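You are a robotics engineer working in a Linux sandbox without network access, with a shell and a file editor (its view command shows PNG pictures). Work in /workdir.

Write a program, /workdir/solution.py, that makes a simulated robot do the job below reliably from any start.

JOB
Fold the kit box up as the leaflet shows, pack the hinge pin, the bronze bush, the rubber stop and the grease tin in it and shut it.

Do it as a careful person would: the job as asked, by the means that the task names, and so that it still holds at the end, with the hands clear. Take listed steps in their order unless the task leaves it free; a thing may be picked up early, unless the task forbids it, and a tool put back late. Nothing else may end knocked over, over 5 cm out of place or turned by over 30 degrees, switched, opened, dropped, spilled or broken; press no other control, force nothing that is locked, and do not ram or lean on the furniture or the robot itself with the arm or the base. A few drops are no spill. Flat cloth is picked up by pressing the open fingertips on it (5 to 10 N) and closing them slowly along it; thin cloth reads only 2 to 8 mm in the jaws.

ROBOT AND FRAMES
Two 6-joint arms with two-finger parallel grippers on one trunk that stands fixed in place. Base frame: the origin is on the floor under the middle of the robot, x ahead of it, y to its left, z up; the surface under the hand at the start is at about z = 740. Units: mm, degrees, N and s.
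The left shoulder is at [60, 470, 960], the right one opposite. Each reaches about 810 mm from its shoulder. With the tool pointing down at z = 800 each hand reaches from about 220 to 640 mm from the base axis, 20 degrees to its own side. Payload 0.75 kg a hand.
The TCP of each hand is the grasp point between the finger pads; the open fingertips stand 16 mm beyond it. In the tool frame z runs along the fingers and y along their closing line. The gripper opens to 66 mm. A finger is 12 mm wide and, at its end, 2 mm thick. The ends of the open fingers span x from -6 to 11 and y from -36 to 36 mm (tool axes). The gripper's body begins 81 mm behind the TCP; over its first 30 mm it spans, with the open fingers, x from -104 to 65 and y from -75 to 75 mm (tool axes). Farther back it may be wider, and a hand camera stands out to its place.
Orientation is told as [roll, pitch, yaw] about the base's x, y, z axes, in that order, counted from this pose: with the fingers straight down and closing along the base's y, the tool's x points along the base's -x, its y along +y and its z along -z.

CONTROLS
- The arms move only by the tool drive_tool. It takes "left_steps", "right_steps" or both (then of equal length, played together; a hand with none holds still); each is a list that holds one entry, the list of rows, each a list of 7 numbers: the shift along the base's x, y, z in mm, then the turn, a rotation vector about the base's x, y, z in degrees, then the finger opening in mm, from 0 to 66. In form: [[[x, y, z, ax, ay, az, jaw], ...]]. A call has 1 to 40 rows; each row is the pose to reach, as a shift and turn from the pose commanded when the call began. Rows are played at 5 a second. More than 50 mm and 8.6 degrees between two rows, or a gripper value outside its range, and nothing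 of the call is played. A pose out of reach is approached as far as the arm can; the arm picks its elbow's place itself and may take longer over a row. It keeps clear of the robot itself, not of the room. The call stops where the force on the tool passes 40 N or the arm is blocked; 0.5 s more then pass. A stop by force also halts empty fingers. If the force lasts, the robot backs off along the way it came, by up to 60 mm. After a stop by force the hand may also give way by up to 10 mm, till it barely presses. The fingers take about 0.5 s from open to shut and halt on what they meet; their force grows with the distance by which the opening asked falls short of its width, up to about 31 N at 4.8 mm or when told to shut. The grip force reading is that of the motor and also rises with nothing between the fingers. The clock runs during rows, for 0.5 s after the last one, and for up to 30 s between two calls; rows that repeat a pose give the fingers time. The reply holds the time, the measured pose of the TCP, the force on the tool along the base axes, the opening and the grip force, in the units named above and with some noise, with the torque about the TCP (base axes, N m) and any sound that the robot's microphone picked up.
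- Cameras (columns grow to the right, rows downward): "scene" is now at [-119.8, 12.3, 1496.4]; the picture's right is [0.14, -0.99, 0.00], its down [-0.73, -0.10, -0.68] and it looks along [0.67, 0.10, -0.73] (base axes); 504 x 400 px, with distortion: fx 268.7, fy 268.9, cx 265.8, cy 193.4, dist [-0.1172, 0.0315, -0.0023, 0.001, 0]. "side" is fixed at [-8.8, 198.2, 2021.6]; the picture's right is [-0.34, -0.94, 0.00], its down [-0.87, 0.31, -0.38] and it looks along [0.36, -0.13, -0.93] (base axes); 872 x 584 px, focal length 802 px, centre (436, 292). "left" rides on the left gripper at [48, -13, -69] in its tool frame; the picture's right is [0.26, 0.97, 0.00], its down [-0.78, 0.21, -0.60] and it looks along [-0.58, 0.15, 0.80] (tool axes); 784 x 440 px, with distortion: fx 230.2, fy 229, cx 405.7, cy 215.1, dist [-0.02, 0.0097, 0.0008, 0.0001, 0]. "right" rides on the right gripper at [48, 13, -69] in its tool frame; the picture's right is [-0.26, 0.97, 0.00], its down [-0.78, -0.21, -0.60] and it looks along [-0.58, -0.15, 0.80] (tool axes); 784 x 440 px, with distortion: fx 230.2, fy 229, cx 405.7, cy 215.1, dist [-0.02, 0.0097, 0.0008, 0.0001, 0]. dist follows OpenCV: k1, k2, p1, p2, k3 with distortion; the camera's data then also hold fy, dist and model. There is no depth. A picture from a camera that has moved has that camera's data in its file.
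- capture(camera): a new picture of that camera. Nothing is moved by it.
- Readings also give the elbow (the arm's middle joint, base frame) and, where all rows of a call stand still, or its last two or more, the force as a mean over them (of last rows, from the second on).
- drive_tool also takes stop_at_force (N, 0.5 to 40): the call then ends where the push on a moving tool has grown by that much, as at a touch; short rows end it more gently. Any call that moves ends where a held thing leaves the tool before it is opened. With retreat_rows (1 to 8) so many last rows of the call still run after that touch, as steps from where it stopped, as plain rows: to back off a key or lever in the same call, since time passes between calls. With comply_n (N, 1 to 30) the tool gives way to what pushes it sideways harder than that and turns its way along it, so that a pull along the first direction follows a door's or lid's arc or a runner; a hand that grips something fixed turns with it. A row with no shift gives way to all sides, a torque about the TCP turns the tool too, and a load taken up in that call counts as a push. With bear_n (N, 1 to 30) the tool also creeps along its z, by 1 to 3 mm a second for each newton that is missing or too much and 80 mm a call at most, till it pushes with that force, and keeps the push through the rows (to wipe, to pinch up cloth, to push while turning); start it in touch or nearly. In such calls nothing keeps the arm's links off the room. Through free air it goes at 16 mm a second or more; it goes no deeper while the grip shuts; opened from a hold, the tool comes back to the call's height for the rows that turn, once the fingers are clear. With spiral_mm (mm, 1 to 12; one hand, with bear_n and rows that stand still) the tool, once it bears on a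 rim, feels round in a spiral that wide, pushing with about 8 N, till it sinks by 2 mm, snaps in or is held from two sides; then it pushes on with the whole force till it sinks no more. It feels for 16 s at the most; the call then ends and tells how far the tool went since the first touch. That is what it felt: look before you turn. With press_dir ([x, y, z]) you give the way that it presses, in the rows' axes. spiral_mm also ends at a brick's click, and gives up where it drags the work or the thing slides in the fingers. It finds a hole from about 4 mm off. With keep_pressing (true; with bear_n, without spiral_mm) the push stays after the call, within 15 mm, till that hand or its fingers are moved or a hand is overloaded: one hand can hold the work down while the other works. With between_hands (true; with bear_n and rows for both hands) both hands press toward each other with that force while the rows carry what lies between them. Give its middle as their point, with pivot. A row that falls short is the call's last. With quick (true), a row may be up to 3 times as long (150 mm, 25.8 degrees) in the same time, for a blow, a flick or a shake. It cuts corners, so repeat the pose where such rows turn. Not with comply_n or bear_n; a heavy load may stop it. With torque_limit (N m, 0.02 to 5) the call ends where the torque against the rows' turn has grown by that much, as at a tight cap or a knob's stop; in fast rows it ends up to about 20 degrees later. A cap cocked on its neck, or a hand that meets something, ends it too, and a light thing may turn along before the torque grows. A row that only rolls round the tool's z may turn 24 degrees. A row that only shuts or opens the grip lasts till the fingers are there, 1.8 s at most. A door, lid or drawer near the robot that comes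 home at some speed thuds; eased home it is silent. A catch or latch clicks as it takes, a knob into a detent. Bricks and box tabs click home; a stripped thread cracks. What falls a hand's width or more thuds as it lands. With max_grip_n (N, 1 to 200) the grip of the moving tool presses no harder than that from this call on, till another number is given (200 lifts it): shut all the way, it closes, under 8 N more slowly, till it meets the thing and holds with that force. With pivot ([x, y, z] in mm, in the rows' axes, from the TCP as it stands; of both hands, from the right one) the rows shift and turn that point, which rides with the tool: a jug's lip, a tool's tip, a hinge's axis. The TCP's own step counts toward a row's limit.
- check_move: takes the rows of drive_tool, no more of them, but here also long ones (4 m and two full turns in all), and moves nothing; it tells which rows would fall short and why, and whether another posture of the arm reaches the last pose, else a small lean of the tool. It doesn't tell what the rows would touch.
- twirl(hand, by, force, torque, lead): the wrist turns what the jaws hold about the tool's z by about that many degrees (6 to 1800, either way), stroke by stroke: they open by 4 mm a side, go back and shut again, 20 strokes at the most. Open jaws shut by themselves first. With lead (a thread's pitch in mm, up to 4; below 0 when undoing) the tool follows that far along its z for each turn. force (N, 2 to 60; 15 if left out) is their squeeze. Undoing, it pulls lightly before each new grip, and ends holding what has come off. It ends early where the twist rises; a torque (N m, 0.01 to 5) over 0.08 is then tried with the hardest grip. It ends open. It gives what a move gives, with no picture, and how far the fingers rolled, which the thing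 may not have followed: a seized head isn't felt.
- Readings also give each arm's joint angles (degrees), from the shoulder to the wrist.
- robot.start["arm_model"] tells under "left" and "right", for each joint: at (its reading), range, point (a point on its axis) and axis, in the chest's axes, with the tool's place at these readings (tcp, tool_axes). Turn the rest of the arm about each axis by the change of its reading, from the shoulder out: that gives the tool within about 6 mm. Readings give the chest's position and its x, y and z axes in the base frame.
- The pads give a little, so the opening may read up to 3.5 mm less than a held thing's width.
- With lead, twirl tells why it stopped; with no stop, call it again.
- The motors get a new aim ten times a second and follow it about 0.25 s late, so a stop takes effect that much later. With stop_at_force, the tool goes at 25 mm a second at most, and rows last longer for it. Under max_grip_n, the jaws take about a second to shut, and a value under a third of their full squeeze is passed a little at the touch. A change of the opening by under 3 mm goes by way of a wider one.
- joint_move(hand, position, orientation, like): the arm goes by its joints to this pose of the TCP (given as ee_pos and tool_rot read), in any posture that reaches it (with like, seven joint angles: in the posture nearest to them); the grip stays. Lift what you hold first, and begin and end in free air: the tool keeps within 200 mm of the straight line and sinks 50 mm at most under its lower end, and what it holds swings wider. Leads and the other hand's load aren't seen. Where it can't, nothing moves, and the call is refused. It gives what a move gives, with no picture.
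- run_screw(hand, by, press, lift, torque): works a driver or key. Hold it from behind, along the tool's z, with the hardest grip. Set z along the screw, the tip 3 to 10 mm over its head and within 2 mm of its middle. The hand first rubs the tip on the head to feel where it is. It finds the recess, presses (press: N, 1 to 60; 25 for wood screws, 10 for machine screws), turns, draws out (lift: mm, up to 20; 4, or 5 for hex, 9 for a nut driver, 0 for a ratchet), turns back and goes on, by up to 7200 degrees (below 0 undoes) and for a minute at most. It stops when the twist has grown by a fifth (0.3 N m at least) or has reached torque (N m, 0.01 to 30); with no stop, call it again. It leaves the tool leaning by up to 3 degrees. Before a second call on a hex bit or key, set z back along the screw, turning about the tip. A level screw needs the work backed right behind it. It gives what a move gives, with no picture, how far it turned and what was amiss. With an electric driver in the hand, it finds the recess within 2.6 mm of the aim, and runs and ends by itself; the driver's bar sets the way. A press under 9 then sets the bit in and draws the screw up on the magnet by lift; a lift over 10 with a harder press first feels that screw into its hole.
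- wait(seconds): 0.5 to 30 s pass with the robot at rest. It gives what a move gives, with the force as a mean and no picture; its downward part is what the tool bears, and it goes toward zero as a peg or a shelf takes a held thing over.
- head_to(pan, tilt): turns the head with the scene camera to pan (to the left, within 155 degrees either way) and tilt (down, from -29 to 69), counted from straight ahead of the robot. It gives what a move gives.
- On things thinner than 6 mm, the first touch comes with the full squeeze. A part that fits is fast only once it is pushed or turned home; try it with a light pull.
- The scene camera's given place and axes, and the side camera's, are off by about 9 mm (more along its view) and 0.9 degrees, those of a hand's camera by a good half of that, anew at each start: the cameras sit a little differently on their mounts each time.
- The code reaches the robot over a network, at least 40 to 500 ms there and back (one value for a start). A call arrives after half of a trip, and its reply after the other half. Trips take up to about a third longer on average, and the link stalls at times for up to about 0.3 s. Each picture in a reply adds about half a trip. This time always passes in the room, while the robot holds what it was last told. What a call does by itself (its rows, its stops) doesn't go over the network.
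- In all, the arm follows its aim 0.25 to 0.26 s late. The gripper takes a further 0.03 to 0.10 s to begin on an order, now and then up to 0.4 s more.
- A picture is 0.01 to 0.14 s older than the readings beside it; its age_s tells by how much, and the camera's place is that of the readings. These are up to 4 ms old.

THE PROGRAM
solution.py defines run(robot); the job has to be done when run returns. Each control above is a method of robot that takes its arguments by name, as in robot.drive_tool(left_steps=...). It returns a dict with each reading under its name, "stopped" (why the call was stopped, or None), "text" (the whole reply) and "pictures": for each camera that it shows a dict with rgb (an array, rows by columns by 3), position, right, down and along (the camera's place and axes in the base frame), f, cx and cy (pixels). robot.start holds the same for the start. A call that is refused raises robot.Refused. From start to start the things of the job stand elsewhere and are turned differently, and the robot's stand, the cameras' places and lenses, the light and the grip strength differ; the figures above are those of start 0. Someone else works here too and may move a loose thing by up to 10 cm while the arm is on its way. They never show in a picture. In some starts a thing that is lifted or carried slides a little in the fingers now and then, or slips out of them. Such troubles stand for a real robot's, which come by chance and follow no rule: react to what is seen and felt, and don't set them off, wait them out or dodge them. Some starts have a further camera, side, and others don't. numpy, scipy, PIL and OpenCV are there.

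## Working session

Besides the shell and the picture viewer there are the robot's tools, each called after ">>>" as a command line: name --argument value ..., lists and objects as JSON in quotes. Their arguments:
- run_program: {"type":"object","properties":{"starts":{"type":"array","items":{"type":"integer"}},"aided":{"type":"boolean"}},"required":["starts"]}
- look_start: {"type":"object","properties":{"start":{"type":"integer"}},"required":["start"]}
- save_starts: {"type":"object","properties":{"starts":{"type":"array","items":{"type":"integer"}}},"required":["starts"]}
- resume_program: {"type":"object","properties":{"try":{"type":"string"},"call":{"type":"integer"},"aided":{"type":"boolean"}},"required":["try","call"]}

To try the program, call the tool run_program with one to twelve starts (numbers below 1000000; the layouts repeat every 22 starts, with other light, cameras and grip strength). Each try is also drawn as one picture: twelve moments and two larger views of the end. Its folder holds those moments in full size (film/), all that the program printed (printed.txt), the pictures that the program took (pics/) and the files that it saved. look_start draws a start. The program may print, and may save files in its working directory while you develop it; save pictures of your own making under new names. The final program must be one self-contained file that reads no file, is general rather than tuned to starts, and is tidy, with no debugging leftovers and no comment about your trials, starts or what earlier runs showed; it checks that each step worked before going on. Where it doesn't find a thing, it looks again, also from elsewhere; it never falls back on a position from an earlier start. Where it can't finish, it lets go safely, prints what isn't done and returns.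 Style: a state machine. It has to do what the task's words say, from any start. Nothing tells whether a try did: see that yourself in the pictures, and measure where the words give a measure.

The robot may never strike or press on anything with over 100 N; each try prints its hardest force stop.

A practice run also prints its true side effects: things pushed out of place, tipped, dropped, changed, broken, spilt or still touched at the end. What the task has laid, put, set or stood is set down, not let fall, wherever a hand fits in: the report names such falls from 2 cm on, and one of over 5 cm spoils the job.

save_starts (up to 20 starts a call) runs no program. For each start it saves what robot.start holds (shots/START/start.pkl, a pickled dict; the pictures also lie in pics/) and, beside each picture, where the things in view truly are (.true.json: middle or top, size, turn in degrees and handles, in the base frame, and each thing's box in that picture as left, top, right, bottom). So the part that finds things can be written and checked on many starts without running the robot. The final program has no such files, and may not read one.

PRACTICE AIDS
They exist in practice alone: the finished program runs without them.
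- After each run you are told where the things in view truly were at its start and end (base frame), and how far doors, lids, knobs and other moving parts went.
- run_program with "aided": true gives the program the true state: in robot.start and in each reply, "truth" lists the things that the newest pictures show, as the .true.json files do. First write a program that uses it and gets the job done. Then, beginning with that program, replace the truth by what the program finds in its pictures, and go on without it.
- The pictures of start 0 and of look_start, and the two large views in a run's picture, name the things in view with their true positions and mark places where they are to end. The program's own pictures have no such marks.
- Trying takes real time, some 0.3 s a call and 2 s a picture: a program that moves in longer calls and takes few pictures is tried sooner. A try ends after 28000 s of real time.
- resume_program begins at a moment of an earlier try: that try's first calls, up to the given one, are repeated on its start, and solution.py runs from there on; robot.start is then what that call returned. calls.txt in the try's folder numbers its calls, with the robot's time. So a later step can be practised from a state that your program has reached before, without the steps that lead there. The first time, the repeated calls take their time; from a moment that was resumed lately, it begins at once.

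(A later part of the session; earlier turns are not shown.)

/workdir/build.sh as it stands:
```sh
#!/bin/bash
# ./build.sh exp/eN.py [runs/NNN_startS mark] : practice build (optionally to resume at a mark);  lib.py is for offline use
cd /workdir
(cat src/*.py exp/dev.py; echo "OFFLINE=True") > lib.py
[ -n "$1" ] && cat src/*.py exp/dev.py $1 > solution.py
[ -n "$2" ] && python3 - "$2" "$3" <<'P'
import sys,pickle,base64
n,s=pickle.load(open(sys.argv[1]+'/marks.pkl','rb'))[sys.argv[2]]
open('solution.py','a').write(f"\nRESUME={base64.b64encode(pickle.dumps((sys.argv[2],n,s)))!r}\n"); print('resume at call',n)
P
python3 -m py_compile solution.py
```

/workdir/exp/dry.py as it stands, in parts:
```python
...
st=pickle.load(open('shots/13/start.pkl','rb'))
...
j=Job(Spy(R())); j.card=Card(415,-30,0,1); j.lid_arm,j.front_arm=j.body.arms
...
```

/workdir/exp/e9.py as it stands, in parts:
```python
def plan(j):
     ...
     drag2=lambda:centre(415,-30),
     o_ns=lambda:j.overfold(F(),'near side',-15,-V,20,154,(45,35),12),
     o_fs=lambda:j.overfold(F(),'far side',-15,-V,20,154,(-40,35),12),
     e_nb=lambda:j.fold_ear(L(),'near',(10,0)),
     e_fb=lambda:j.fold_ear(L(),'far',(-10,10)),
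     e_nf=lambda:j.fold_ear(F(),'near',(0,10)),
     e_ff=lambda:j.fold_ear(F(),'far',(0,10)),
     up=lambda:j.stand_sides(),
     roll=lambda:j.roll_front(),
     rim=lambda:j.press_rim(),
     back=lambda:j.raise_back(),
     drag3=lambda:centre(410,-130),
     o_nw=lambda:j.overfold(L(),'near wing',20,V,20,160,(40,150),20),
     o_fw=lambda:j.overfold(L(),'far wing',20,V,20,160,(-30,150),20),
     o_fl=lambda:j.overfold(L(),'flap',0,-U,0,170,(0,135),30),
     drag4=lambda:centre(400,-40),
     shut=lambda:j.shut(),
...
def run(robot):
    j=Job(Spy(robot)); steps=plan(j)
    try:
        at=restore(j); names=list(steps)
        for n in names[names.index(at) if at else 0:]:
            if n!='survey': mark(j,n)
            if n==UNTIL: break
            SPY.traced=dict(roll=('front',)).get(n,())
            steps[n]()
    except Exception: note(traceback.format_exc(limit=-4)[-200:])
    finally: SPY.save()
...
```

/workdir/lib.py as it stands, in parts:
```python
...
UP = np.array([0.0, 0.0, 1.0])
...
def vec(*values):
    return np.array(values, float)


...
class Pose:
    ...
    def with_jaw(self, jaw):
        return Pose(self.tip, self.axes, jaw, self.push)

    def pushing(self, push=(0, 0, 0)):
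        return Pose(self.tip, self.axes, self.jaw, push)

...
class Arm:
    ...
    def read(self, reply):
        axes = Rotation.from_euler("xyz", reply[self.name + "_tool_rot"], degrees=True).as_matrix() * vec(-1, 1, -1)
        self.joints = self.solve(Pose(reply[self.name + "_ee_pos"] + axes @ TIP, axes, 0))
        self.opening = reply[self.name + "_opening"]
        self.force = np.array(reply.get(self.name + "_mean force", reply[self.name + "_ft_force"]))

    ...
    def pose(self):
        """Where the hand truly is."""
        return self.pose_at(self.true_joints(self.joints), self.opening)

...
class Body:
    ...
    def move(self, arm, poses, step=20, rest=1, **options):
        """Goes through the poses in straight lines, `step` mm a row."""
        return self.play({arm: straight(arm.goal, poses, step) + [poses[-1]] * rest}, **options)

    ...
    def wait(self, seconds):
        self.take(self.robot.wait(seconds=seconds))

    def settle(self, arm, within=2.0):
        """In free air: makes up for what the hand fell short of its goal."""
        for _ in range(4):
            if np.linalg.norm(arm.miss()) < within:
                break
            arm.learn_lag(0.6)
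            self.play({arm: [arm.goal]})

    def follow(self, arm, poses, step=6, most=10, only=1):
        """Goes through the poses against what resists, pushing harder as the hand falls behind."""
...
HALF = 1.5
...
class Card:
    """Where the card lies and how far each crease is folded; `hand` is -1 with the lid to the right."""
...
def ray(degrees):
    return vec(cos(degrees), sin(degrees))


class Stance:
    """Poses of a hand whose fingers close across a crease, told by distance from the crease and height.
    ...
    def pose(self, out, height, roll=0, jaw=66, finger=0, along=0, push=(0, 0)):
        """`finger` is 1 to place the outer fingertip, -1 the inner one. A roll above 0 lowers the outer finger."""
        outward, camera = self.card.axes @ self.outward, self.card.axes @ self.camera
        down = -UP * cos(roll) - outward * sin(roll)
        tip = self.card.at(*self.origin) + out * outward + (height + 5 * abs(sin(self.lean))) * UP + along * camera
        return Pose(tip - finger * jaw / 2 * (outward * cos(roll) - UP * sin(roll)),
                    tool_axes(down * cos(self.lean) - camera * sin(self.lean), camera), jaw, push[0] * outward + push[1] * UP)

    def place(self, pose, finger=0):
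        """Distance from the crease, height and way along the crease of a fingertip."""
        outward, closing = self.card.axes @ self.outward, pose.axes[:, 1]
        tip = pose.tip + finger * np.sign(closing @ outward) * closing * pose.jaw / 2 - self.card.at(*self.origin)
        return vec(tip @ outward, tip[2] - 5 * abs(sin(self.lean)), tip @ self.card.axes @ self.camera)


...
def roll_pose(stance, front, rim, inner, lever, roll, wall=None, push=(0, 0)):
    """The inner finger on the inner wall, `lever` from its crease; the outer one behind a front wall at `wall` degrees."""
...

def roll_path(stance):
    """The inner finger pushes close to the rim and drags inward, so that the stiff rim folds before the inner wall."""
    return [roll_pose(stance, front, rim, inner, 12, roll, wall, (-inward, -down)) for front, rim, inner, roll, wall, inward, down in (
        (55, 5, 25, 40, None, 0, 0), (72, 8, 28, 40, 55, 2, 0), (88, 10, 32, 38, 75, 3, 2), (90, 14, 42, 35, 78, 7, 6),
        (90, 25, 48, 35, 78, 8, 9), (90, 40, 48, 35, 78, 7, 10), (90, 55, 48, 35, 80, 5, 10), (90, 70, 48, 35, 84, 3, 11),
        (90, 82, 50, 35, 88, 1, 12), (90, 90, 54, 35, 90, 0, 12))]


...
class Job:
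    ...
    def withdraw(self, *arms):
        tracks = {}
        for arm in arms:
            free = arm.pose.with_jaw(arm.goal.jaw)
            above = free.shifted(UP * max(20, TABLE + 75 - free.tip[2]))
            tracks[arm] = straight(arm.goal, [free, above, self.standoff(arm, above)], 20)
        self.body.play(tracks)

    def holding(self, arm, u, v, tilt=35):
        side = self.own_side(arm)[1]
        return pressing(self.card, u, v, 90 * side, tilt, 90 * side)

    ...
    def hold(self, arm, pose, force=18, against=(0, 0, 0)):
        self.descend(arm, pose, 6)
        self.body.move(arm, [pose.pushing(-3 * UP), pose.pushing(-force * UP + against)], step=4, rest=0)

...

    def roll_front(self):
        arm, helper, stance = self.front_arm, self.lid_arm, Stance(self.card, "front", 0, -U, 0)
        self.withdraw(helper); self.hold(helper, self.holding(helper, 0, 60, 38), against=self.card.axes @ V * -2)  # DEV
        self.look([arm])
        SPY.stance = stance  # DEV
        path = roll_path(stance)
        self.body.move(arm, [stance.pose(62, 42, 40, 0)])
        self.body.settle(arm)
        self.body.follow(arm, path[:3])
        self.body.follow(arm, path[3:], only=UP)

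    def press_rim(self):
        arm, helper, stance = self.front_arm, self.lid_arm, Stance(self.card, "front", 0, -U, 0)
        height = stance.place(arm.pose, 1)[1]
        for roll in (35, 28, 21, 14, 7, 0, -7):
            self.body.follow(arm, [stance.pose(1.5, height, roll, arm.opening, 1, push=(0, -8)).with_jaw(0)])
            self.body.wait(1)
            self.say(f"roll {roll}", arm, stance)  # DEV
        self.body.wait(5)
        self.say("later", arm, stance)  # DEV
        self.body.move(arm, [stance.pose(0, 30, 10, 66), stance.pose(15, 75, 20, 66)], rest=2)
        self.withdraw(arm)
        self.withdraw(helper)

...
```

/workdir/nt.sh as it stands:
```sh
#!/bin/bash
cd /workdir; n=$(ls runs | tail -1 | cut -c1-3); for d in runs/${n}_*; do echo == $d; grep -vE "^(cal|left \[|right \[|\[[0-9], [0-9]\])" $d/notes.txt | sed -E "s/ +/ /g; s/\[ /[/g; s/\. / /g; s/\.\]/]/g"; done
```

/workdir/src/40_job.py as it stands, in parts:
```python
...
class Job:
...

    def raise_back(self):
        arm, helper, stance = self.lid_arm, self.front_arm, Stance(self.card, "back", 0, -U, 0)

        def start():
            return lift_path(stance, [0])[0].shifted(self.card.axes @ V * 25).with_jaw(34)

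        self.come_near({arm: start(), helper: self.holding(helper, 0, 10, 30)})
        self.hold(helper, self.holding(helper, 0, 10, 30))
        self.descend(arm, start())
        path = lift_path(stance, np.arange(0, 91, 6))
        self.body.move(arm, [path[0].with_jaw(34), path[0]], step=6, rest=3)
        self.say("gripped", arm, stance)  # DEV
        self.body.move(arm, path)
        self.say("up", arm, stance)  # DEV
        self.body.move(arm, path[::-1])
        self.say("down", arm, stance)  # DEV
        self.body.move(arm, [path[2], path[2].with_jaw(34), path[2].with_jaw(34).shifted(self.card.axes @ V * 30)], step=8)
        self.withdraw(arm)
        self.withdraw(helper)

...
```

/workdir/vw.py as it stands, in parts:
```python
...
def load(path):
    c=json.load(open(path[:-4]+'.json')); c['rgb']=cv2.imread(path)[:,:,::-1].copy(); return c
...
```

```bash
cd /workdir && python3 - <<'E'
import re
s=open('src/35_moves.py').read()
i=s.index('def roll_path')
s=s[:i]+'''def brake_path(stance):
    """The fingers clamp the inner wall and the rim flat and turn them, so that only the rim's crease can fold."""
    return [stance.pose(*(vec(0, HALF) + 46 * ray(front)), roll, 0, push=(0, -down)) for front, roll, down in (
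        (48, 35, 0), (45, 20, 5), (38, 10, 8), (30, 0, 8), (22, -10, 8), (15, -20, 8), (12, -28, 8))]


def roll_path(stance):
    """The outer finger stands the front wall up; the inner one rolls the inner wall over and down."""
    return [roll_pose(stance, front, rim, inner, lever, 35, wall, (-inward, -down)) for front, rim, inner, lever, wall, inward, down in (
        (35, 55, 15, 20, None, 0, 0), (60, 55, 15, 20, 60, 2, 0), (80, 55, 15, 20, 80, 3, 0), (90, 65, 20, 20, 89, 3, 3), (90, 85, 25, 20, 89, 3, 7),
        (90, 88, 40, 24, 88, 2, 6), (90, 88, 52, 30, 89, 1, 4))]
'''
open('src/35_moves.py','w').write(s)
s=open('src/40_job.py').read()
i=s.index('    def roll_front'); k=s.index('    def press_rim')
s=s[:i]+'''    def crease_rim(self):
        arm, helper, stance = self.front_arm, self.lid_arm, Stance(self.card, "front", 0, -U, 0)
        self.withdraw(helper); self.hold(helper, self.holding(helper, 0, 50, 35))  # DEV
        self.look([arm])
        SPY.stance = stance  # DEV
        path = brake_path(stance)
        wide = path[0].with_jaw(66)
        self.body.move(arm, [stance.pose(80, 110, 35, 66), stance.pose(55, 105, 35, 66), stance.pose(48, 60, 35, 66), wide])
        self.body.settle(arm)
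        self.say("open", arm, stance)  # DEV
        self.body.move(arm, path[:1], rest=4)
        self.say("shut", arm, stance)  # DEV
        self.body.follow(arm, path[1:], only=UP)
        self.body.wait(5)
        self.say("dwelt", arm, stance)  # DEV
        self.body.move(arm, [path[3].pushing(), path[3].pushing().with_jaw(66)], rest=2)
        self.body.move(arm, [stance.pose(45, 100, 10, 66), stance.pose(90, 100, 35, 0)])
        self.say("free", arm, stance)  # DEV

    def roll_front(self):
        arm, helper, stance = self.front_arm, self.lid_arm, Stance(self.card, "front", 0, -U, 0)
        SPY.stance = stance  # DEV
        path = roll_path(stance)
        self.body.move(arm, [stance.pose(85, 50, 35, 0)])
        self.body.settle(arm)
        self.body.follow(arm, path[:3])
        self.body.follow(arm, path[3:], only=UP)

'''+s[k:]
s=s.replace("for roll in (35, 28, 21, 14, 7, 0, -7):","for roll in (35, 24, 12, 0):")
open('src/40_job.py','w').write(s)
s=open('exp/e9.py').read()
s=s.replace("roll=lambda:j.roll_front(),","roll=lambda:j.crease_rim(),\n     roll2=lambda:j.roll_front(),").replace("dict(roll=('front',))","dict(roll=('front',),roll2=('front',))")
open('exp/e9.py','w').write(s)
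E
cat exp/dry.py; ./build.sh exp/e9.py runs/032_start10 roll; python3 exp/dry.py exp/e9.py up roll roll2 2>&1 | tail -20; python3 -c "
from lib import *
c=Card(419,-33,0,1); st=Stance(c,'front',0,-U,0)
for p in brake_path(st)+roll_path(st): print(st.place(p,1),st.place(p,-1),p.jaw)"
```

```text
"""Kinematic dry run of a step list: reach and clearances per step."""
import sys; sys.path.insert(0,'.')
import lib
from lib import *
exec(open(sys.argv[1]).read(),lib.__dict__)
st=pickle.load(open('shots/13/start.pkl','rb'))
class R:
    start=st; Refused=Exception
    def wait(s,**k): return dict(text='t:',stopped=None)
lib.note=lambda *a:None
j=Job(Spy(R())); j.card=Card(415,-30,0,1); j.lid_arm,j.front_arm=j.body.arms
for a in j.body.arms: a.goal=j.parked(a); a.joints=a.solve(a.goal)
W={}
def play(s,tracks,**o):
    for i in range(max(map(len,tracks.values()))):
        for a,t in tracks.items():
            a.goal=p=t[min(i,len(t)-1)]; a.aim=a.joints=a.solve(p); a.opening=p.jaw
            body=hand_points(p)[1]; g=gaps_to_card(body,j.card)
            for k,v in (('room',a.room(p)),('plinth',gap_to_plinth(p)),('table',body[:,2].min()-TABLE),('card',min(g.values())),('hands',gap_between(*[x.goal for x in s.arms]))):
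                if v<W.get(k,(1e9,))[0]: W[k]=(round(v),a.name[0],((p.tip-j.card.at(0,0,0))@j.card.axes).round().astype(int).tolist())
    return True
Body.play=play; Body.wait=lambda s,t:None; Job.look=lambda s,a:None; Job.say=lambda s,t,*a:W.setdefault('say',t)
after=dict(c_fs={'far side':18},c_ns={'near side':18},c_in={'inner':9},c_fw={'far wing':20},c_nw={'near wing':20},c_fl={'flap':22},o_ns={'near side':80},o_fs={'far side':80},e_nb={'near back ear':90},e_fb={'far back ear':90},e_nf={'near front ear':90},e_ff={'far front ear':90},roll={'front':90,'rim':90,'inner':90,'near side':90,'far side':90},back={'back':12},o_nw={'near wing':95},o_fw={'far wing':95},o_fl={'flap':104})
for n,f in list(lib.plan(j).items())[1:]:
    W.clear()
    if n.startswith('c_') or len(sys.argv)>2 and n not in sys.argv[2:] and not n.startswith('drag'): j.card.state[:]=j.card.folded(after.get(n,{})).state
    if len(sys.argv)>2 and n not in sys.argv[2:] and not n.startswith('drag'): continue
    try: f()
    except Trouble as e: print(n,e)
    j.card.state[:]=j.card.folded(after.get(n,{})).state
    if W: print(n,W.pop('say',''),*[f"{k} {v[0]}"+(f" {v[1]}{v[2]}" if v[0]<(3 if k=='room' else 12) else '') for k,v in W.items()])
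resume at call 348
drag  room 26 plinth 111 table 60 card 57 hands 146
drag1  room 26 plinth 170 table 60 card 50 hands 141
up  room 14 plinth 47 table 40 card 13 hands 85
roll open room 13 plinth 175 table 40 card 13 hands 54
roll2  room 26 plinth 175 table 55 card 45 hands 100
drag3  room 24 plinth 170 table 60 card -1 l[1, 182, 4] hands 104
drag4  room 24 plinth 160 table 60 card -1 l[0, 170, 4] hands 140
[30.8 35.7  0. ] [30.8 35.7  0. ] 0.0
[32.5 34.   0. ] [32.5 34.   0. ] 0.0
[36.2 29.8  0. ] [36.2 29.8  0. ] 0.0
[39.8 24.5  0. ] [39.8 24.5  0. ] 0.0
[42.7 18.7  0. ] [42.7 18.7  0. ] 0.0
[44.4 13.4  0. ] [44.4 13.4  0. ] 0.0
[45.  11.1  0. ] [45.  11.1  0. ] 0.0
[36.4 56.3  0. ] [36.4 56.3  0. ] 0.0
[30.8 51.9  0. ] [ 9.8 66.6  0. ] 25.612349232160614
[10.  49.9  0. ] [-13.  66.   0.] 28.15256238079836
[ 2.1 36.9  0. ] [-26.1  56.7   0. ] 34.49377128393876
[ 1.9 25.9  0. ] [-26.3  45.7   0. ] 34.43423756239025
[ 2.  16.9  0. ] [-26.8  37.2   0. ] 35.24545216868917
[1.6 8.4 0. ] [-27.4  28.7   0. ] 35.46212310329315
```

```bash
cd /workdir && sed -i 's/(90, 88, 40, 24, 88, 2, 6), (90, 88, 52, 30, 89, 1, 4)/(90, 88, 40, 20, 88, 2, 6), (90, 88, 52, 20, 89, 1, 4)/' src/35_moves.py && ./build.sh exp/e9.py runs/032_start10 roll
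```

```text
resume at call 348
```

>>> resume_program --try "032_start10" --call 348 --aided true

```text
start 10: the program ran to its end; ended at 702 s after 36 calls; force stops 0; side effects: none; picture: runs/039_start10/film.png
truly, at the start (base frame, mm): kit box middle [398.0, -78.0, 741.0], turned -6.0 degrees; hinge pin middle [347.0, -432.0, 750.0], turned -134.0 degrees; kit box inside top [398.0, -76.0, 743.0], turned -6.0 degrees; bronze bush middle [675.0, -194.0, 750.0], turned -173.0 degrees; rubber stop middle [344.0, 301.0, 750.0], turned -116.0 degrees; grease tin middle [472.0, 345.0, 750.0], turned 21.0 degrees; kit box left lid wing middle [314.0, 132.0, 741.0], turned to 0.0 degrees (shut 90.0, open 0.0); kit box lid middle [419.0, 118.0, 741.0], turned to 0.0 degrees (shut 90.0, open 0.0); kit box left back ear middle [293.0, 34.0, 741.0], turned to 0.0 degrees (shut 90.0, open 0.0); kit box back wall middle [409.0, 23.0, 741.0], turned to -0.0 degrees (shut 90.0, open 0.0); kit box lid flap middle [428.0, 209.0, 741.0], turned to 0.0 degrees (shut 90.0, open 0.0); kit box left front ear middle [272.0, -168.0, 741.0], turned to -0.0 degrees (shut 90.0, open 0.0); kit box front wall middle [388.0, -179.0, 741.0], turned to -0.0 degrees (shut 90.0, open 0.0); kit box wall top middle [385.0, -206.0, 741.0], turned to -0.0 degrees (shut 90.0, open 0.0); kit box left side middle [283.0, -66.0, 741.0], turned to 0.0 degrees (shut 90.0, open 0.0); kit box inner wall middle [382.0, -234.0, 741.0], turned to -0.0 degrees (shut 90.0, open 0.0)
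truly, at the end (base frame, mm): kit box middle [418.0, -31.0, 741.0], turned 1.0 degrees; hinge pin middle [347.0, -432.0, 750.0], turned -134.0 degrees; kit box inside top [418.0, -30.0, 743.0], turned 1.0 degrees; bronze bush middle [675.0, -194.0, 750.0], turned -173.0 degrees; rubber stop middle [342.0, 303.0, 750.0], turned -122.0 degrees; grease tin middle [472.0, 345.0, 750.0], turned 21.0 degrees; kit box inner wall middle [420.0, -142.0, 797.0], turned to 30.0 degrees (shut 90.0, open 0.0); kit box wall top middle [420.0, -150.0, 771.0], turned to 48.6 degrees (shut 90.0, open 0.0); kit box right back ear middle [482.0, 45.0, 767.0], turned to 84.5 degrees (shut 90.0, open 0.0); kit box back wall middle [417.0, 70.0, 742.0], turned to 0.2 degrees (shut 90.0, open 0.0); kit box front wall middle [420.0, -129.0, 754.0], turned to 31.6 degrees (shut 90.0, open 0.0); kit box left back ear middle [353.0, 43.0, 766.0], turned to 86.7 degrees (shut 90.0, open 0.0); kit box right front ear middle [483.0, -107.0, 767.0], turned to 84.3 degrees (shut 90.0, open 0.0); kit box left front ear middle [357.0, -107.0, 766.0], turned to 86.7 degrees (shut 90.0, open 0.0); kit box lid middle [415.0, 166.0, 742.0], turned to -0.2 degrees (shut 90.0, open 0.0); kit box right side middle [511.0, -30.0, 766.0], turned to 87.5 degrees (shut 90.0, open 0.0)
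truly, parts that move: kit box left lid wing turns from 90 (shut) to 0 (open) degrees: 0 at the start, 0 to 0 on the way, 0 at the end; kit box lid turns from 90 (shut) to 0 (open) degrees: 0 at the start, -0.2 to 0 on the way, -0.2 at the end; kit box left back ear turns from 90 (shut) to 0 (open) degrees: 0 at the start, 0 to 86.7 on the way, 86.7 at the end; kit box back wall turns from 90 (shut) to 0 (open) degrees: -0 at the start, -0 to 0.2 on the way, 0.2 at the end; kit box lid flap turns from 90 (shut) to 0 (open) degrees: 0 at the start, 0 to 0 on the way, 0 at the end; kit box left front ear turns from 90 (shut) to 0 (open) degrees: -0 at the start, -0 to 91.8 on the way, 86.7 at the end; kit box front wall turns from 90 (shut) to 0 (open) degrees: -0 at the start, -0 to 82.8 on the way, 31.6 at the end; kit box wall top turns from 90 (shut) to 0 (open) degrees: -0 at the start, -0 to 85.8 on the way, 48.6 at the end
```

```bash
cd /workdir && ./nt.sh
```

```text
== runs/039_start10
== roll @348 t=0 #348 box 419,-33,0 fbe=84 ffe=85 fs=86 front=42 inner=29 nbe=87 nfe=87 ns=90 rim=4
open [3 56 1] j66 m[1 -0 -1] #354 box 418,-32,0 
shut [29 37 0] j2 m[0 -1 -1] #355 box 418,-32,0 front=50 inner=10 rim=2
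  [31 37 -0] j3 m[-0 -3 -3] p[0 0 -5] #356 box 418,-32,0 front=52 inner=12 rim=12
  [43 26 -0] j5 m[-1 5 4] p[0 0 -11] #357 box 418,-32,0 front=33 inner=23 rim=33
  [46 22 0] j5 m[0 4 3] p[0 0 -7] #358 box 418,-32,0 front=26 rim=50
  [49 18 0] j3 m[0 5 1] p[0 0 -5] #359 box 418,-32,0 front=19 inner=17 rim=70
  [51 13 1] j3 m[1 5 1] p[0 0 -4] #360 box 418,-32,0 front=13 inner=25 rim=79
  [52 12 1] j4 m[1 5 0] p[0 0 -4] #361 box 419,-32,1 front=10 inner=31 rim=82
dwelt [48 10 0] j3 m[0 4 1] #362 box 419,-31,1 rim=86
free [89 100 -1] j0 m[-1 -1 0] #364 box 419,-31,1 front=22 inner=20 rim=48
== roll2 @364 t=663.8 #364 box 419,-31,1 fbe=84 ffe=84 fs=86 front=22 inner=20 nbe=87 ns=90 rim=48
  [37 57 1] j0 m[1 1 -1] p[0 0 0] #366 box 419,-31,1 front=31 inner=26
  [24 54 4] j26 m[4 -6 -2] p[1 3 -1] #367 box 419,-31,1 front=53 inner=29 rim=56
  [3 55 4] j28 m[4 -6 -5] p[0 2 -1] #368 box 419,-31,1 ffe=87 front=72 rim=67
  [-15 50 4] j32 m[4 -16 -13] p[-0 3 -3] #369 box 419,-31,1 ffe=92 fs=90 front=77 inner=38 nfe=89 rim=78
  [-18 46 4] j31 m[5 -18 -19] p[0 3 -17] #370 box 419,-31,1 ffe=93 front=82 inner=60 nfe=92 rim=68
  [-18 45 4] j31 m[4 -20 -24] p[-0 2 -16] #371 box 419,-31,1 inner=56 rim=72
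  [-20 44 4] j24 m[4 -20 -23] p[-0 1 -14] #372 box 419,-31,1 nfe=90
== rim @372 t=677.0 #372 box 419,-31,1 fbe=84 ffe=92 fs=92 front=83 inner=55 nbe=87 nfe=90 ns=91 rim=73
roll 35 [-13 49 7] j0 m[7 -5 2] #374 box 418,-31,1 ffe=89 front=78 inner=44
roll 24 [-9 50 6] j0 m[6 -11 -5] #376 box 418,-31,1 rim=75
roll 12 [-9 50 6] j0 m[6 -11 -5] #378 box 418,-31,1 
roll 0 [-9 49 6] j0 m[6 -11 -4] #380 box 418,-31,1 
later [-9 49 6] j0 m[6 -11 -4] #381 box 418,-31,1 
== back @384 t=701.5 #384 box 418,-31,1 fbe=84 ffe=84 fs=88 front=32 inner=30 nbe=87 nfe=87 rim=49
```

```bash
cd /workdir && python3 - <<'E'
s=open('src/35_moves.py').read()
i=s.index('def roll_path')
s=s[:i]+'''def roll_path(stance):
    """The outer finger stands the front wall up; the inner one rolls the inner wall over and drags it down."""
    return [stance.pose(*(vec(0, HALF) + 36 * ray(front) + 2 * ray(front - 90)), 35, 66, 1, push=(-inward, 0))
            for front, inward in ((15, 0), (40, 1), (65, 2), (88, 3))] + [
        stance.pose(2, height, roll, jaw, 1, push=(-3, -down)) for height, roll, jaw, down in (
            (36, 35, 38, 2), (33, 25, 36, 5), (29, 15, 33, 6), (24, 7, 26, 6), (19, 2, 17, 6), (15, 0, 10, 6))]
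'''
open('src/35_moves.py','w').write(s)
s=open('src/40_job.py').read()
i=s.index('    def roll_front'); k=s.index('    def raise_back')
s=s[:i]+'''    def roll_front(self):
        arm, helper, stance = self.front_arm, self.lid_arm, Stance(self.card, "front", 0, -U, 0)
        SPY.stance = stance  # DEV
        path = roll_path(stance)
        self.body.move(arm, [stance.pose(80, 90, 10, 66, 1), stance.pose(70, 10, 10, 66, 1), stance.pose(55, 6, 35, 66, 1)])
        self.body.settle(arm)
        self.body.follow(arm, path[:4])
        self.body.follow(arm, path[4:], only=UP)

    def press_rim(self):
        arm, helper, stance = self.front_arm, self.lid_arm, Stance(self.card, "front", 0, -U, 0)
        self.body.move(arm, [arm.goal.with_jaw(0)], rest=4)
        self.say("squeezed", arm, stance)  # DEV
        self.body.wait(5)
        self.say("later", arm, stance)  # DEV
        self.body.move(arm, [stance.pose(0, 20, 10, 66), stance.pose(15, 75, 20, 66)], rest=2)
        self.withdraw(arm)
        self.withdraw(helper)

'''+s[k:]
open('src/40_job.py','w').write(s)
E
./build.sh exp/e9.py runs/039_start10 roll2;  python3 exp/dry.py exp/e9.py up roll roll2 2>&1 | grep roll2
```

```text
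resume at call 364
roll2  room 24 plinth 175 table 61 card 43 hands 43
```

>>> resume_program --try "039_start10" --call 364 --aided true

```text
start 10: the program ran to its end; ended at 698 s after 18 calls; force stops 0; side effects: none; picture: runs/040_start10/film.png
truly, at the start (base frame, mm): kit box middle [398.0, -78.0, 741.0], turned -6.0 degrees; hinge pin middle [347.0, -432.0, 750.0], turned -134.0 degrees; kit box inside top [398.0, -76.0, 743.0], turned -6.0 degrees; bronze bush middle [675.0, -194.0, 750.0], turned -173.0 degrees; rubber stop middle [344.0, 301.0, 750.0], turned -116.0 degrees; grease tin middle [472.0, 345.0, 750.0], turned 21.0 degrees; kit box left lid wing middle [314.0, 132.0, 741.0], turned to 0.0 degrees (shut 90.0, open 0.0); kit box lid middle [419.0, 118.0, 741.0], turned to 0.0 degrees (shut 90.0, open 0.0); kit box left back ear middle [293.0, 34.0, 741.0], turned to 0.0 degrees (shut 90.0, open 0.0); kit box back wall middle [409.0, 23.0, 741.0], turned to -0.0 degrees (shut 90.0, open 0.0); kit box lid flap middle [428.0, 209.0, 741.0], turned to 0.0 degrees (shut 90.0, open 0.0); kit box left front ear middle [272.0, -168.0, 741.0], turned to -0.0 degrees (shut 90.0, open 0.0); kit box front wall middle [388.0, -179.0, 741.0], turned to -0.0 degrees (shut 90.0, open 0.0); kit box wall top middle [385.0, -206.0, 741.0], turned to -0.0 degrees (shut 90.0, open 0.0); kit box left side middle [283.0, -66.0, 741.0], turned to 0.0 degrees (shut 90.0, open 0.0); kit box inner wall middle [382.0, -234.0, 741.0], turned to -0.0 degrees (shut 90.0, open 0.0)
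truly, at the end (base frame, mm): kit box middle [420.0, -32.0, 742.0], turned 1.0 degrees; hinge pin middle [347.0, -432.0, 750.0], turned -134.0 degrees; kit box inside top [420.0, -30.0, 743.0], turned 1.0 degrees; bronze bush middle [675.0, -194.0, 750.0], turned -173.0 degrees; rubber stop middle [340.0, 307.0, 750.0], turned -126.0 degrees; grease tin middle [472.0, 345.0, 750.0], turned 21.0 degrees; kit box inner wall middle [421.0, -119.0, 801.0], turned to 35.3 degrees (shut 90.0, open 0.0); kit box wall top middle [422.0, -139.0, 783.0], turned to 56.0 degrees (shut 90.0, open 0.0); kit box front wall middle [421.0, -124.0, 761.0], turned to 50.3 degrees (shut 90.0, open 0.0); kit box right back ear middle [484.0, 45.0, 767.0], turned to 84.2 degrees (shut 90.0, open 0.0); kit box right front ear middle [485.0, -106.0, 767.0], turned to 85.2 degrees (shut 90.0, open 0.0); kit box left front ear middle [359.0, -108.0, 766.0], turned to 87.2 degrees (shut 90.0, open 0.0); kit box back wall middle [418.0, 69.0, 742.0], turned to -0.0 degrees (shut 90.0, open 0.0); kit box left back ear middle [355.0, 42.0, 766.0], turned to 86.4 degrees (shut 90.0, open 0.0); kit box right side middle [512.0, -30.0, 766.0], turned to 87.6 degrees (shut 90.0, open 0.0); kit box lid middle [417.0, 165.0, 741.0], turned to 0.0 degrees (shut 90.0, open 0.0)
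truly, parts that move: kit box left lid wing turns from 90 (shut) to 0 (open) degrees: 0 at the start, 0 to 0 on the way, 0 at the end; kit box lid turns from 90 (shut) to 0 (open) degrees: 0 at the start, -0.1 to 0 on the way, 0 at the end; kit box left back ear turns from 90 (shut) to 0 (open) degrees: 0 at the start, 0 to 86.7 on the way, 86.4 at the end; kit box back wall turns from 90 (shut) to 0 (open) degrees: -0 at the start, -0 to 0.2 on the way, -0 at the end; kit box lid flap turns from 90 (shut) to 0 (open) degrees: 0 at the start, 0 to 0 on the way, 0 at the end; kit box left front ear turns from 90 (shut) to 0 (open) degrees: -0 at the start, -0 to 94.4 on the way, 87.2 at the end; kit box front wall turns from 90 (shut) to 0 (open) degrees: -0 at the start, -0 to 90.6 on the way, 50.3 at the end; kit box wall top turns from 90 (shut) to 0 (open) degrees: -0 at the start, -0 to 97.1 on the way, 56 at the end
```

```bash
cd /workdir && ./nt.sh
```

```text
== runs/040_start10
== roll2 @364 t=0 #364 box 419,-31,1 fbe=84 ffe=84 fs=86 front=22 inner=20 nbe=87 ns=90 rim=48
  [35 9 1] j66 m[1 -0 -0] p[0 0 0] #366 box 419,-31,1 front=25 nfe=86
  [27 22 3] j66 m[3 -2 2] p[0 1 -0] #367 box 419,-31,1 front=43
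  [16 31 3] j66 m[3 -1 3] p[0 1 1] #368 box 419,-31,1 front=62 nfe=88
  [3 38 3] j66 m[3 -1 -1] p[0 2 3] #369 box 419,-31,1 ffe=89 front=86
  [-2 38 1] j39 m[1 -4 -3] p[0 3 -2] #370 box 419,-30,1 ffe=93 front=91 inner=27 nfe=94 rim=50
  [-1 32 4] j36 m[4 -3 1] p[0 3 -7] #371 box 419,-30,1 ffe=95 inner=36 nfe=90 rim=68
 !call 372: stopped in row 2 (right hand): the held thing left the tool; the commanded pose is now the measured one
  [-2 28 6] j32 m[6 -3 1] p[0 3 -7] #373 box 418,-29,0 ffe=90 fs=89 inner=43 rim=81
 !call 374: stopped in row 2 (right hand): the held thing left the tool; the commanded pose is now the measured one
  [-7 30 5] j27 m[6 -9 -7] p[0 3 -6] #375 box 420,-22,1 front=87 inner=47 rim=87
  [-11 27 5] j18 m[5 -13 -9] p[0 3 -11] #376 box 420,-19,0 front=89 inner=60 rim=97
  [-11 27 5] j16 m[5 -16 -12] p[0 3 -16] #377 box 420,-19,1 inner=63
== rim @377 t=684.2 #377 box 420,-19,1 fbe=84 ffe=90 fs=90 front=89 inner=63 nbe=86 nfe=90 ns=90 rim=96
squeezed [-28 27 5] j16 m[5 -17 -12] #378 box 420,-19,1 
later [-28 27 5] j16 m[5 -17 -12] #379 box 420,-19,1 
== back @382 t=698.1 #382 box 420,-32,1 fbe=84 ffe=85 fs=88 front=50 inner=35 nbe=86 nfe=87 rim=56
```

```bash
cd /workdir && python3 - <<'E'
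s=open('src/35_moves.py').read()
s=s.replace("(24, 7, 26, 6), (19, 2, 17, 6), (15, 0, 10, 6))]","(21, 7, 32, 4), (15, 0, 27, 2))]").replace("push=(-3, -down)) for height","push=(-2, -down)) for height")
open('src/35_moves.py','w').write(s)
s=open('src/40_job.py').read()
i=s.index('        self.body.move(arm, [arm.goal.with_jaw(0)], rest=4)'); k=s.index('        self.body.move(arm, [stance.pose(0, 20, 10, 66)')
s=s[:i]+'''        for height, roll, jaw, down in ((15, 2, 18, 0), (15, 4, 12, 0), (15, 6, 0, 0), (15, 6, 0, 0), (15, 0, 0, 3), (15, -6, 0, 6), (15, -12, 0, 6)):
            self.body.follow(arm, [stance.pose(2, height, roll, max(jaw, 9), 1, push=(-1, -down)).with_jaw(jaw)])
            self.body.wait(1)
            self.say(f"roll {roll}", arm, stance)  # DEV
'''+s[k:]
open('src/40_job.py','w').write(s)
E
./build.sh exp/e9.py runs/039_start10 roll2
```

```text
resume at call 364
```

>>> resume_program --try "039_start10" --call 364 --aided true

```text
start 10: the program ran to its end; ended at 707 s after 28 calls; force stops 0; side effects: none; picture: runs/041_start10/film.png
truly, at the start (base frame, mm): kit box middle [398.0, -78.0, 741.0], turned -6.0 degrees; hinge pin middle [347.0, -432.0, 750.0], turned -134.0 degrees; kit box inside top [398.0, -76.0, 743.0], turned -6.0 degrees; bronze bush middle [675.0, -194.0, 750.0], turned -173.0 degrees; rubber stop middle [344.0, 301.0, 750.0], turned -116.0 degrees; grease tin middle [472.0, 345.0, 750.0], turned 21.0 degrees; kit box left lid wing middle [314.0, 132.0, 741.0], turned to 0.0 degrees (shut 90.0, open 0.0); kit box lid middle [419.0, 118.0, 741.0], turned to 0.0 degrees (shut 90.0, open 0.0); kit box left back ear middle [293.0, 34.0, 741.0], turned to 0.0 degrees (shut 90.0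, open 0.0); kit box back wall middle [409.0, 23.0, 741.0], turned to -0.0 degrees (shut 90.0, open 0.0); kit box lid flap middle [428.0, 209.0, 741.0], turned to 0.0 degrees (shut 90.0, open 0.0); kit box left front ear middle [272.0, -168.0, 741.0], turned to -0.0 degrees (shut 90.0, open 0.0); kit box front wall middle [388.0, -179.0, 741.0], turned to -0.0 degrees (shut 90.0, open 0.0); kit box wall top middle [385.0, -206.0, 741.0], turned to -0.0 degrees (shut 90.0, open 0.0); kit box left side middle [283.0, -66.0, 741.0], turned to 0.0 degrees (shut 90.0, open 0.0); kit box inner wall middle [382.0, -234.0, 741.0], turned to -0.0 degrees (shut 90.0, open 0.0)
truly, at the end (base frame, mm): kit box middle [422.0, -34.0, 742.0], turned 1.0 degrees; hinge pin middle [347.0, -432.0, 750.0], turned -134.0 degrees; kit box inside top [422.0, -32.0, 743.0], turned 1.0 degrees; bronze bush middle [675.0, -194.0, 750.0], turned -173.0 degrees; rubber stop middle [341.0, 306.0, 750.0], turned -125.0 degrees; grease tin middle [472.0, 345.0, 750.0], turned 21.0 degrees; kit box inner wall middle [424.0, -116.0, 796.0], turned to 49.5 degrees (shut 90.0, open 0.0); kit box wall top middle [424.0, -139.0, 783.0], turned to 55.5 degrees (shut 90.0, open 0.0); kit box front wall middle [424.0, -125.0, 761.0], turned to 51.6 degrees (shut 90.0, open 0.0); kit box right back ear middle [485.0, 44.0, 767.0], turned to 84.2 degrees (shut 90.0, open 0.0); kit box right front ear middle [487.0, -108.0, 767.0], turned to 85.4 degrees (shut 90.0, open 0.0); kit box left front ear middle [361.0, -110.0, 766.0], turned to 87.3 degrees (shut 90.0, open 0.0); kit box back wall middle [419.0, 68.0, 742.0], turned to -0.0 degrees (shut 90.0, open 0.0); kit box left back ear middle [356.0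, 40.0, 766.0], turned to 86.4 degrees (shut 90.0, open 0.0); kit box right side middle [514.0, -31.0, 766.0], turned to 87.5 degrees (shut 90.0, open 0.0); kit box lid middle [417.0, 164.0, 741.0], turned to 0.0 degrees (shut 90.0, open 0.0)
truly, parts that move: kit box left lid wing turns from 90 (shut) to 0 (open) degrees: 0 at the start, 0 to 0 on the way, 0 at the end; kit box lid turns from 90 (shut) to 0 (open) degrees: 0 at the start, -0.1 to 0 on the way, 0 at the end; kit box left back ear turns from 90 (shut) to 0 (open) degrees: 0 at the start, 0 to 86.7 on the way, 86.4 at the end; kit box back wall turns from 90 (shut) to 0 (open) degrees: -0 at the start, -0 to 2.3 on the way, -0 at the end; kit box lid flap turns from 90 (shut) to 0 (open) degrees: 0 at the start, 0 to 0 on the way, 0 at the end; kit box left front ear turns from 90 (shut) to 0 (open) degrees: -0 at the start, -0 to 90 on the way, 87.3 at the end; kit box front wall turns from 90 (shut) to 0 (open) degrees: -0 at the start, -0 to 90.5 on the way, 51.6 at the end; kit box wall top turns from 90 (shut) to 0 (open) degrees: -0 at the start, -0 to 96.9 on the way, 55.5 at the end
```

```bash
cd /workdir && ./nt.sh | tail -n +6
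```

```text
  [2 38 3] j66 m[3 -1 -1] p[0 2 2] #369 box 419,-31,1 ffe=89 front=86 nfe=89
  [-1 38 1] j38 m[1 -3 -2] p[-0 2 -2] #370 box 419,-30,1 ffe=92 front=90 inner=27 rim=52
  [-0 31 3] j34 m[3 -1 2] p[-0 2 -7] #371 box 419,-30,1 front=88 inner=39 rim=70
  [-1 27 5] j33 m[5 -3 2] p[-0 2 -6] #372 box 419,-30,1 fs=88 front=90 inner=43 rim=82
  [-1 24 4] j33 m[4 -3 -3] p[-0 2 -2] #373 box 419,-30,1 inner=45 rim=87
 !call 374: stopped in row 2 (right hand): the held thing left the tool; the commanded pose is now the measured one
  [-1 19 2] j28 m[2 -3 -4] p[-0 2 -2] #375 box 420,-30,1 ffe=90 inner=52 rim=96
== rim @375 t=680.9 #375 box 420,-30,1 fbe=84 ffe=90 fs=90 front=90 inner=52 nbe=87 nfe=90 ns=90 rim=96
roll 2 [-24 25 1] j20 m[1 -7 -9] #377 box 421,-27,1 TILT 2 back=2 inner=62
roll 4 [-22 27 1] j18 m[1 -9 -11] #379 box 420,-27,1 TILT 2 inner=68 rim=93
roll 6 [-20 28 2] j17 m[2 -10 -11] #381 box 420,-28,1 TILT 2 inner=78 rim=86
roll 6 [-20 28 2] j16 m[2 -9 -11] #383 box 420,-28,1 TILT 2 
roll 0 [-18 27 1] j16 m[1 -8 -12] #385 box 421,-29,1 TILT 2 inner=81 rim=84
roll -6 [-18 24 1] j17 m[1 -7 -10] #387 box 421,-29,1 TILT 1 
roll -12 [-20 24 0] j18 m[0 -9 -12] #389 box 422,-27,1 TILT 1 inner=87 rim=78
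== back @392 t=707.0 #392 box 422,-34,1 fbe=84 ffe=85 fs=88 front=52 inner=50 nbe=86 nfe=87 rim=56
```

```bash
cd /workdir && python3 -c "
from lib import *
np.set_printoptions(precision=2)
for r,ns in (('041',(365,373,374,375,390,391,392)),('040',(365,371,372,373,374,375,380,381)),('037',(353,360,361,362,381,382)),('034',(350,357,358,359,360,361))):
    C=pickle.load(open(f'runs/{r}_start10/calls.pkl','rb')); print(r); prev=None
    for c in C:
        a=c['right']
        if a['n'] in ns: print(a['n'],'aim-lag-q',(a['aim']-a['lag']-a['q']),'cmd-q',a['cmd']-a['q'],'dq',a['q']-prev if prev is not None else '')
        prev=a['q']
"
```

```text
041
365 aim-lag-q [-0.23 -0.14  0.13  0.2   0.05 -0.02] cmd-q [-0.16 -1.16  0.25  0.59  0.01 -0.28] dq 
373 aim-lag-q [ 0.41  0.68 -0.36  0.04 -0.21  0.05] cmd-q [ 0.88 -0.04 -1.18  0.12 -0.29  0.39] dq [ 2.36  3.2  -6.39 -8.99  7.03  8.49]
374 aim-lag-q [ 0.71  0.78 -0.34 -0.24 -0.18  0.26] cmd-q [ 1.18  0.03 -1.16 -0.2  -0.23  0.6 ] dq [ 1.59  3.63 -6.01 -5.94  6.85  5.23]
375 aim-lag-q [ 0.64  0.77 -0.32 -0.07 -0.19  0.11] cmd-q [ 1.12  0.02 -1.14 -0.03 -0.43  0.45] dq [ 0.06  0.01 -0.02 -0.17  0.01  0.15]
390 aim-lag-q [ 0.06  1.2   0.39 -0.51 -0.24  0.09] cmd-q [ 0.13 -0.63  0.41 -0.16 -0.54 -0.17] dq [-11.88 -21.67  30.3   30.57 -27.27 -28.84]
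391 aim-lag-q [ 0.33  1.09  0.75 -0.76 -0.45 -0.01] cmd-q [ 0.4  -0.66  0.76 -0.4  -0.75 -0.28] dq [-5.69 -7.62  6.11  1.9   1.94 -5.85]
392 aim-lag-q [ 0.33  1.2   0.61 -0.76 -0.37  0.13] cmd-q [ 0.41 -0.55  0.62 -0.4  -0.66 -0.14] dq [-0.   -0.11  0.14  0.   -0.08 -0.14]
040
365 aim-lag-q [-0.23 -0.14  0.13  0.2   0.05 -0.02] cmd-q [-0.16 -1.16  0.25  0.59  0.01 -0.28] dq 
371 aim-lag-q [ 0.82  0.63  0.2  -0.27  0.19 -0.22] cmd-q [ 1.3  -0.   -0.59 -0.13  0.1   0.12] dq [  3.53   1.62  -5.56 -20.45   2.69  21.49]
372 aim-lag-q [ 1.85  1.07 -1.27 -4.08  1.58  3.02] cmd-q [ 2.32  0.4  -2.07 -3.98  1.48  3.36] dq [  2.21   2.39  -5.46 -11.86   5.26  12.58]
373 aim-lag-q [ 0.64  1.17 -0.91 -0.21  1.    0.3 ] cmd-q [ 1.11  0.5  -1.72 -0.1   0.9   0.64] dq [ 1.21 -0.1  -0.35 -3.88  0.58  2.72]
374 aim-lag-q [ 0.34  1.72 -0.67 -0.17  0.77  0.31] cmd-q [ 0.82  1.01 -1.48 -0.09  0.69  0.65] dq [ 2.55  2.54 -6.2  -9.1   6.96  8.58]
375 aim-lag-q [ 0.33  1.56 -0.29 -0.19  0.34  0.17] cmd-q [ 0.8   0.85 -1.1  -0.1   0.26  0.5 ] dq [ 0.01  0.16 -0.38  0.02  0.42  0.14]
380 aim-lag-q [ 0.21  0.97  0.41 -0.24  0.05  0.07] cmd-q [ 0.28 -0.87  0.43  0.11 -0.25 -0.19] dq [ -9.63 -15.13  18.76  21.6  -13.37 -22.28]
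381 aim-lag-q [ 0.1   0.84  0.97 -0.47 -0.38 -0.19] cmd-q [ 0.17 -0.91  0.98 -0.11 -0.68 -0.46] dq [-5.46 -7.35  5.89  1.63  1.83 -5.71]
037
360 aim-lag-q [-0.41  0.41  0.33 -0.09  0.05 -0.29] cmd-q [-0.18 -0.2  -0.22  0.3  -0.19 -0.55] dq [-0.1   1.54  0.    1.04 -0.94 -1.48]
361 aim-lag-q [-0.28  0.52  0.29 -0.51 -0.08 -0.15] cmd-q [-0.21 -0.09  0.29 -0.13 -0.32 -0.41] dq [-0.36  0.72  0.29  1.68 -0.32 -1.87]
362 aim-lag-q [-0.27  0.52  0.36 -0.26 -0.17  0.07] cmd-q [-0.19 -0.09  0.45 -0.1  -0.35 -0.12] dq [-0.02 -0.   -0.07 -0.25  0.09 -0.22]
381 aim-lag-q [-0.15  0.55  1.13  0.09 -0.27  0.56] cmd-q [-0.08 -1.28  1.14  0.44 -0.57  0.3 ] dq [-11.55 -22.97  33.26  31.14 -31.34 -28.71]
382 aim-lag-q [-0.04  0.9   0.54 -0.66  0.1   1.02] cmd-q [ 0.03 -0.85  0.55 -0.3  -0.2   0.76] dq [-5.26 -7.47  6.45  1.85  1.24 -6.91]
034
357 aim-lag-q [-0.09  0.33  0.32 -0.58  0.01  0.08] cmd-q [ 0.39 -0.26 -0.46 -0.48 -0.08  0.42] dq [  3.88   2.38  -7.89 -23.56   7.72  23.96]
358 aim-lag-q [ 1.42  1.88 -2.96 -5.61  4.5   4.75] cmd-q [ 1.9   1.24 -3.75 -5.55  4.43  5.09] dq [ 1.69  2.13 -4.89 -8.19  6.52  8.46]
359 aim-lag-q [-0.08  1.45 -0.53 -0.03  0.68 -0.17] cmd-q [ 0.4   0.81 -1.32  0.03  0.61  0.17] dq [ 1.5   0.43 -2.43 -5.58  3.82  4.92]
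360 aim-lag-q [ 0.48  2.44 -1.44 -1.36  1.91  0.81] cmd-q [ 0.96  1.77 -2.23 -1.32  1.86  1.15] dq [ 0.91  1.65 -3.05 -2.87  3.66  2.98]
361 aim-lag-q [ 0.18  2.18 -0.8  -0.43  0.86  0.34] cmd-q [ 0.65  1.51 -1.58 -0.38  0.81  0.68] dq [ 0.31  0.26 -0.65 -0.94  1.05  0.47]
```

```bash
cd /workdir && python3 -c "
from lib import *
np.set_printoptions(precision=2)
for r,ns in (('039',(364,382,383,384)),('033',(367,368,369)),('038',(383,384,385))):
    C=pickle.load(open(f'runs/{r}_start10/calls.pkl','rb')); print(r); prev=None
    for c in C:
        a=c['right']
        if a['n'] in ns: print(a['n'],'aim-lag-q',(a['aim']-a['lag']-a['q']),'cmd-q',a['cmd']-a['q'],'dq',a['q']-prev if prev is not None else '')
        prev=a['q']
C=pickle.load(open(f'runs/041_start10/calls.pkl','rb'))
for c in C:
    a=c['right']; print(a['n'],a['t'],a['F'],a['T'],a['jaw'],(a['cmd']-a['q'])[:3])
"; tail -30 runs/041_start10/calls.txt | head -14 | cut -c1-200
```

```text
039
364 aim-lag-q [-0.17  0.02  0.01  0.08  0.42 -0.18] cmd-q [-0.1  -1.66  0.08  0.5   0.31 -0.44] dq [-19.33 -18.2   25.08  48.2  -10.74 -53.14]
382 aim-lag-q [ 0.11 -0.12 -0.03 -0.31  0.24  0.67] cmd-q [ 0.19 -1.95 -0.01  0.04 -0.06  0.4 ] dq [ -9.02 -11.06  18.12  22.01 -16.6  -22.86]
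383 aim-lag-q [-0.06  0.03 -0.25 -0.51  0.46  0.65] cmd-q [ 0.01 -1.72 -0.23 -0.15  0.17  0.39] dq [-5.3  -7.17  6.97  1.23  1.66 -6.06]
384 aim-lag-q [-0.05  0.16 -0.48 -0.53  0.59  0.61] cmd-q [ 0.02 -1.59 -0.46 -0.17  0.3   0.35] dq [-0.   -0.12  0.23  0.03 -0.13  0.04]
033
367 aim-lag-q [-0.6   0.53  0.76  0.32  0.29 -0.38] cmd-q [-0.27 -0.25 -0.24  0.01  0.42  0.17] dq [-0.18  0.66  0.08 -0.08 -1.38 -0.02]
368 aim-lag-q [-0.04  0.04 -0.14  0.31  0.5  -0.13] cmd-q [-0.11 -1.88 -0.34  0.05  0.42 -0.17] dq [ -4.11 -13.03   8.97  -0.21   3.64  -4.11]
369 aim-lag-q [-0.04  0.13 -0.35  0.31  0.62 -0.13] cmd-q [-0.11 -1.78 -0.55  0.05  0.54 -0.18] dq [ 0.   -0.1   0.21 -0.   -0.12  0.01]
038
383 aim-lag-q [-0.19  0.77  0.87  0.46 -0.15  0.11] cmd-q [-0.29 -0.99  0.74  0.56 -0.26 -0.01] dq [-10.18 -17.93  25.76  27.25 -24.1  -26.06]
384 aim-lag-q [-0.33  0.87  0.4   0.12  0.45  0.23] cmd-q [-0.43 -0.82  0.26  0.23  0.34  0.11] dq [-4.99 -7.43  6.57  1.08  0.88 -6.14]
385 aim-lag-q [-0.29  1.03  0.19 -0.05  0.51  0.4 ] cmd-q [-0.39 -0.65  0.04  0.06  0.4   0.28] dq [-0.04 -0.17  0.21  0.17 -0.06 -0.17]
365 667.3 [ 5.1  3.2 -0.6] [-0.06, -0.03, -0.04] 65.7 [-0.16 -1.16  0.25]
366 668.9 [-7.2 -6.6  3.4] [0.01, 0.04, 0.1] 65.7 [ 0.38 -0.39 -0.78]
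367 670.2 [-1.7 -1.5 -6.8] [0.03, -0.13, -0.08] 65.7 [ 0.6  -2.   -0.81]
368 671.6 [-1.8 -4.5 -7.1] [0.04, -0.09, -0.05] 66.0 [ 0.71 -2.24 -0.88]
369 672.9 [ -8.7 -10.2   0.5] [0.0, -0.07, -0.04] 66.0 [ 1.04 -0.7  -1.53]
370 674.2 [3.9 0.9 4.4] [-0.07, 0.05, 0.04] 38.3 [ 0.51 -0.14  0.01]
371 675.7 [-6.5 -7.2  6.4] [0.01, -0.05, -0.06] 34.0 [ 1.03 -0.12 -0.48]
372 677.3 [-6.6 -8.8  5.2] [0.02, -0.07, 0.12] 32.7 [ 0.75 -0.2  -0.74]
373 678.5 [-10.6 -12.6   6.9] [0.02, 0.05, 0.05] 33.0 [ 0.88 -0.04 -1.18]
374 680.0 [7.5 8.6 0. ] [0.02, -0.07, -0.02] 28.1 [ 1.18  0.03 -1.16]
375 680.9 [-1.9 -5.1  0.5] [0.0, 0.09, 0.05] 28.1 [ 1.12  0.02 -1.14]
376 681.9 [10.  10.6 -4.6] [-0.02, 0.07, 0.0] 20.5 [ 0.   -1.11  0.09]
377 683.6 [ 8.18  8.73 -4.79] [-0.07, 0.12, -0.05] 19.8 [ 0.15 -0.8  -0.4 ]
378 685.1 [10.5 12.  -5.1] [-0.18, -0.03, -0.05] 18.5 [-0.08 -1.11  0.49]
379 686.8 [ 9.05 10.67 -4.61] [-0.1, -0.03, -0.01] 18.2 [-0.06 -1.07  0.47]
380 687.8 [ 9.5 11.4 -4.5] [-0.18, 0.06, -0.02] 16.8 [-0.34 -1.04  0.47]
381 689.6 [ 8.95 10.34 -4.19] [-0.11, 0.03, 0.0] 16.8 [-0.29 -0.95  0.35]
382 690.5 [ 8.47 10.04 -4.27] [-0.11, 0.05, 0.04] 16.8 [-0.29 -0.93  0.35]
383 692.2 [ 8.02  9.33 -4.14] [-0.12, 0.05, 0.02] 16.5 [-0.29 -0.87  0.26]
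384 693.2 [-8.5 -8.7  3.3] [0.23, 0.04, 0.11] 16.2 [ 0.5   1.05 -0.99]
385 694.9 [-7.79 -8.4   2.87] [0.27, 0.0, 0.05] 16.2 [ 0.47  0.99 -0.88]
386 695.9 [ -7.8 -10.3   3.9] [0.47, -0.04, 0.08] 16.8 [ 0.59  1.51 -1.38]
387 697.7 [-8.14 -9.96  4.38] [0.51, -0.05, 0.09] 16.8 [ 0.53  1.41 -1.2 ]
388 698.6 [ -8.  -11.3   6.1] [0.76, 0.16, 0.2] 17.5 [ 0.63  1.68 -1.46]
389 700.3 [ -8.56 -11.2    6.01] [0.75, 0.09, 0.22] 17.5 [ 0.49  1.48 -1.07]
390 702.7 [ 8.71  7.86 -2.58] [-0.1, 0.06, -0.01] 65.7 [ 0.13 -0.63  0.41]
391 704.5 [ 9.8  6.8 -2.1] [-0.09, 0.04, -0.01] 65.7 [ 0.4  -0.66  0.76]
392 707.0 [ 8.3  4.9 -1.7] [-0.02, -0.04, -0.08] 65.7 [ 0.41 -0.55  0.62]
363 661.2 s drive_tool
364 663.8 s drive_tool
365 667.3 s drive_tool
366 668.9 s drive_tool
367 670.2 s drive_tool
368 671.6 s drive_tool
369 672.9 s drive_tool
370 674.2 s drive_tool
371 675.7 s drive_tool
372 677.3 s drive_tool
373 678.5 s drive_tool
374 680.0 s drive_tool
375 680.9 s drive_tool
376 681.9 s drive_tool
```

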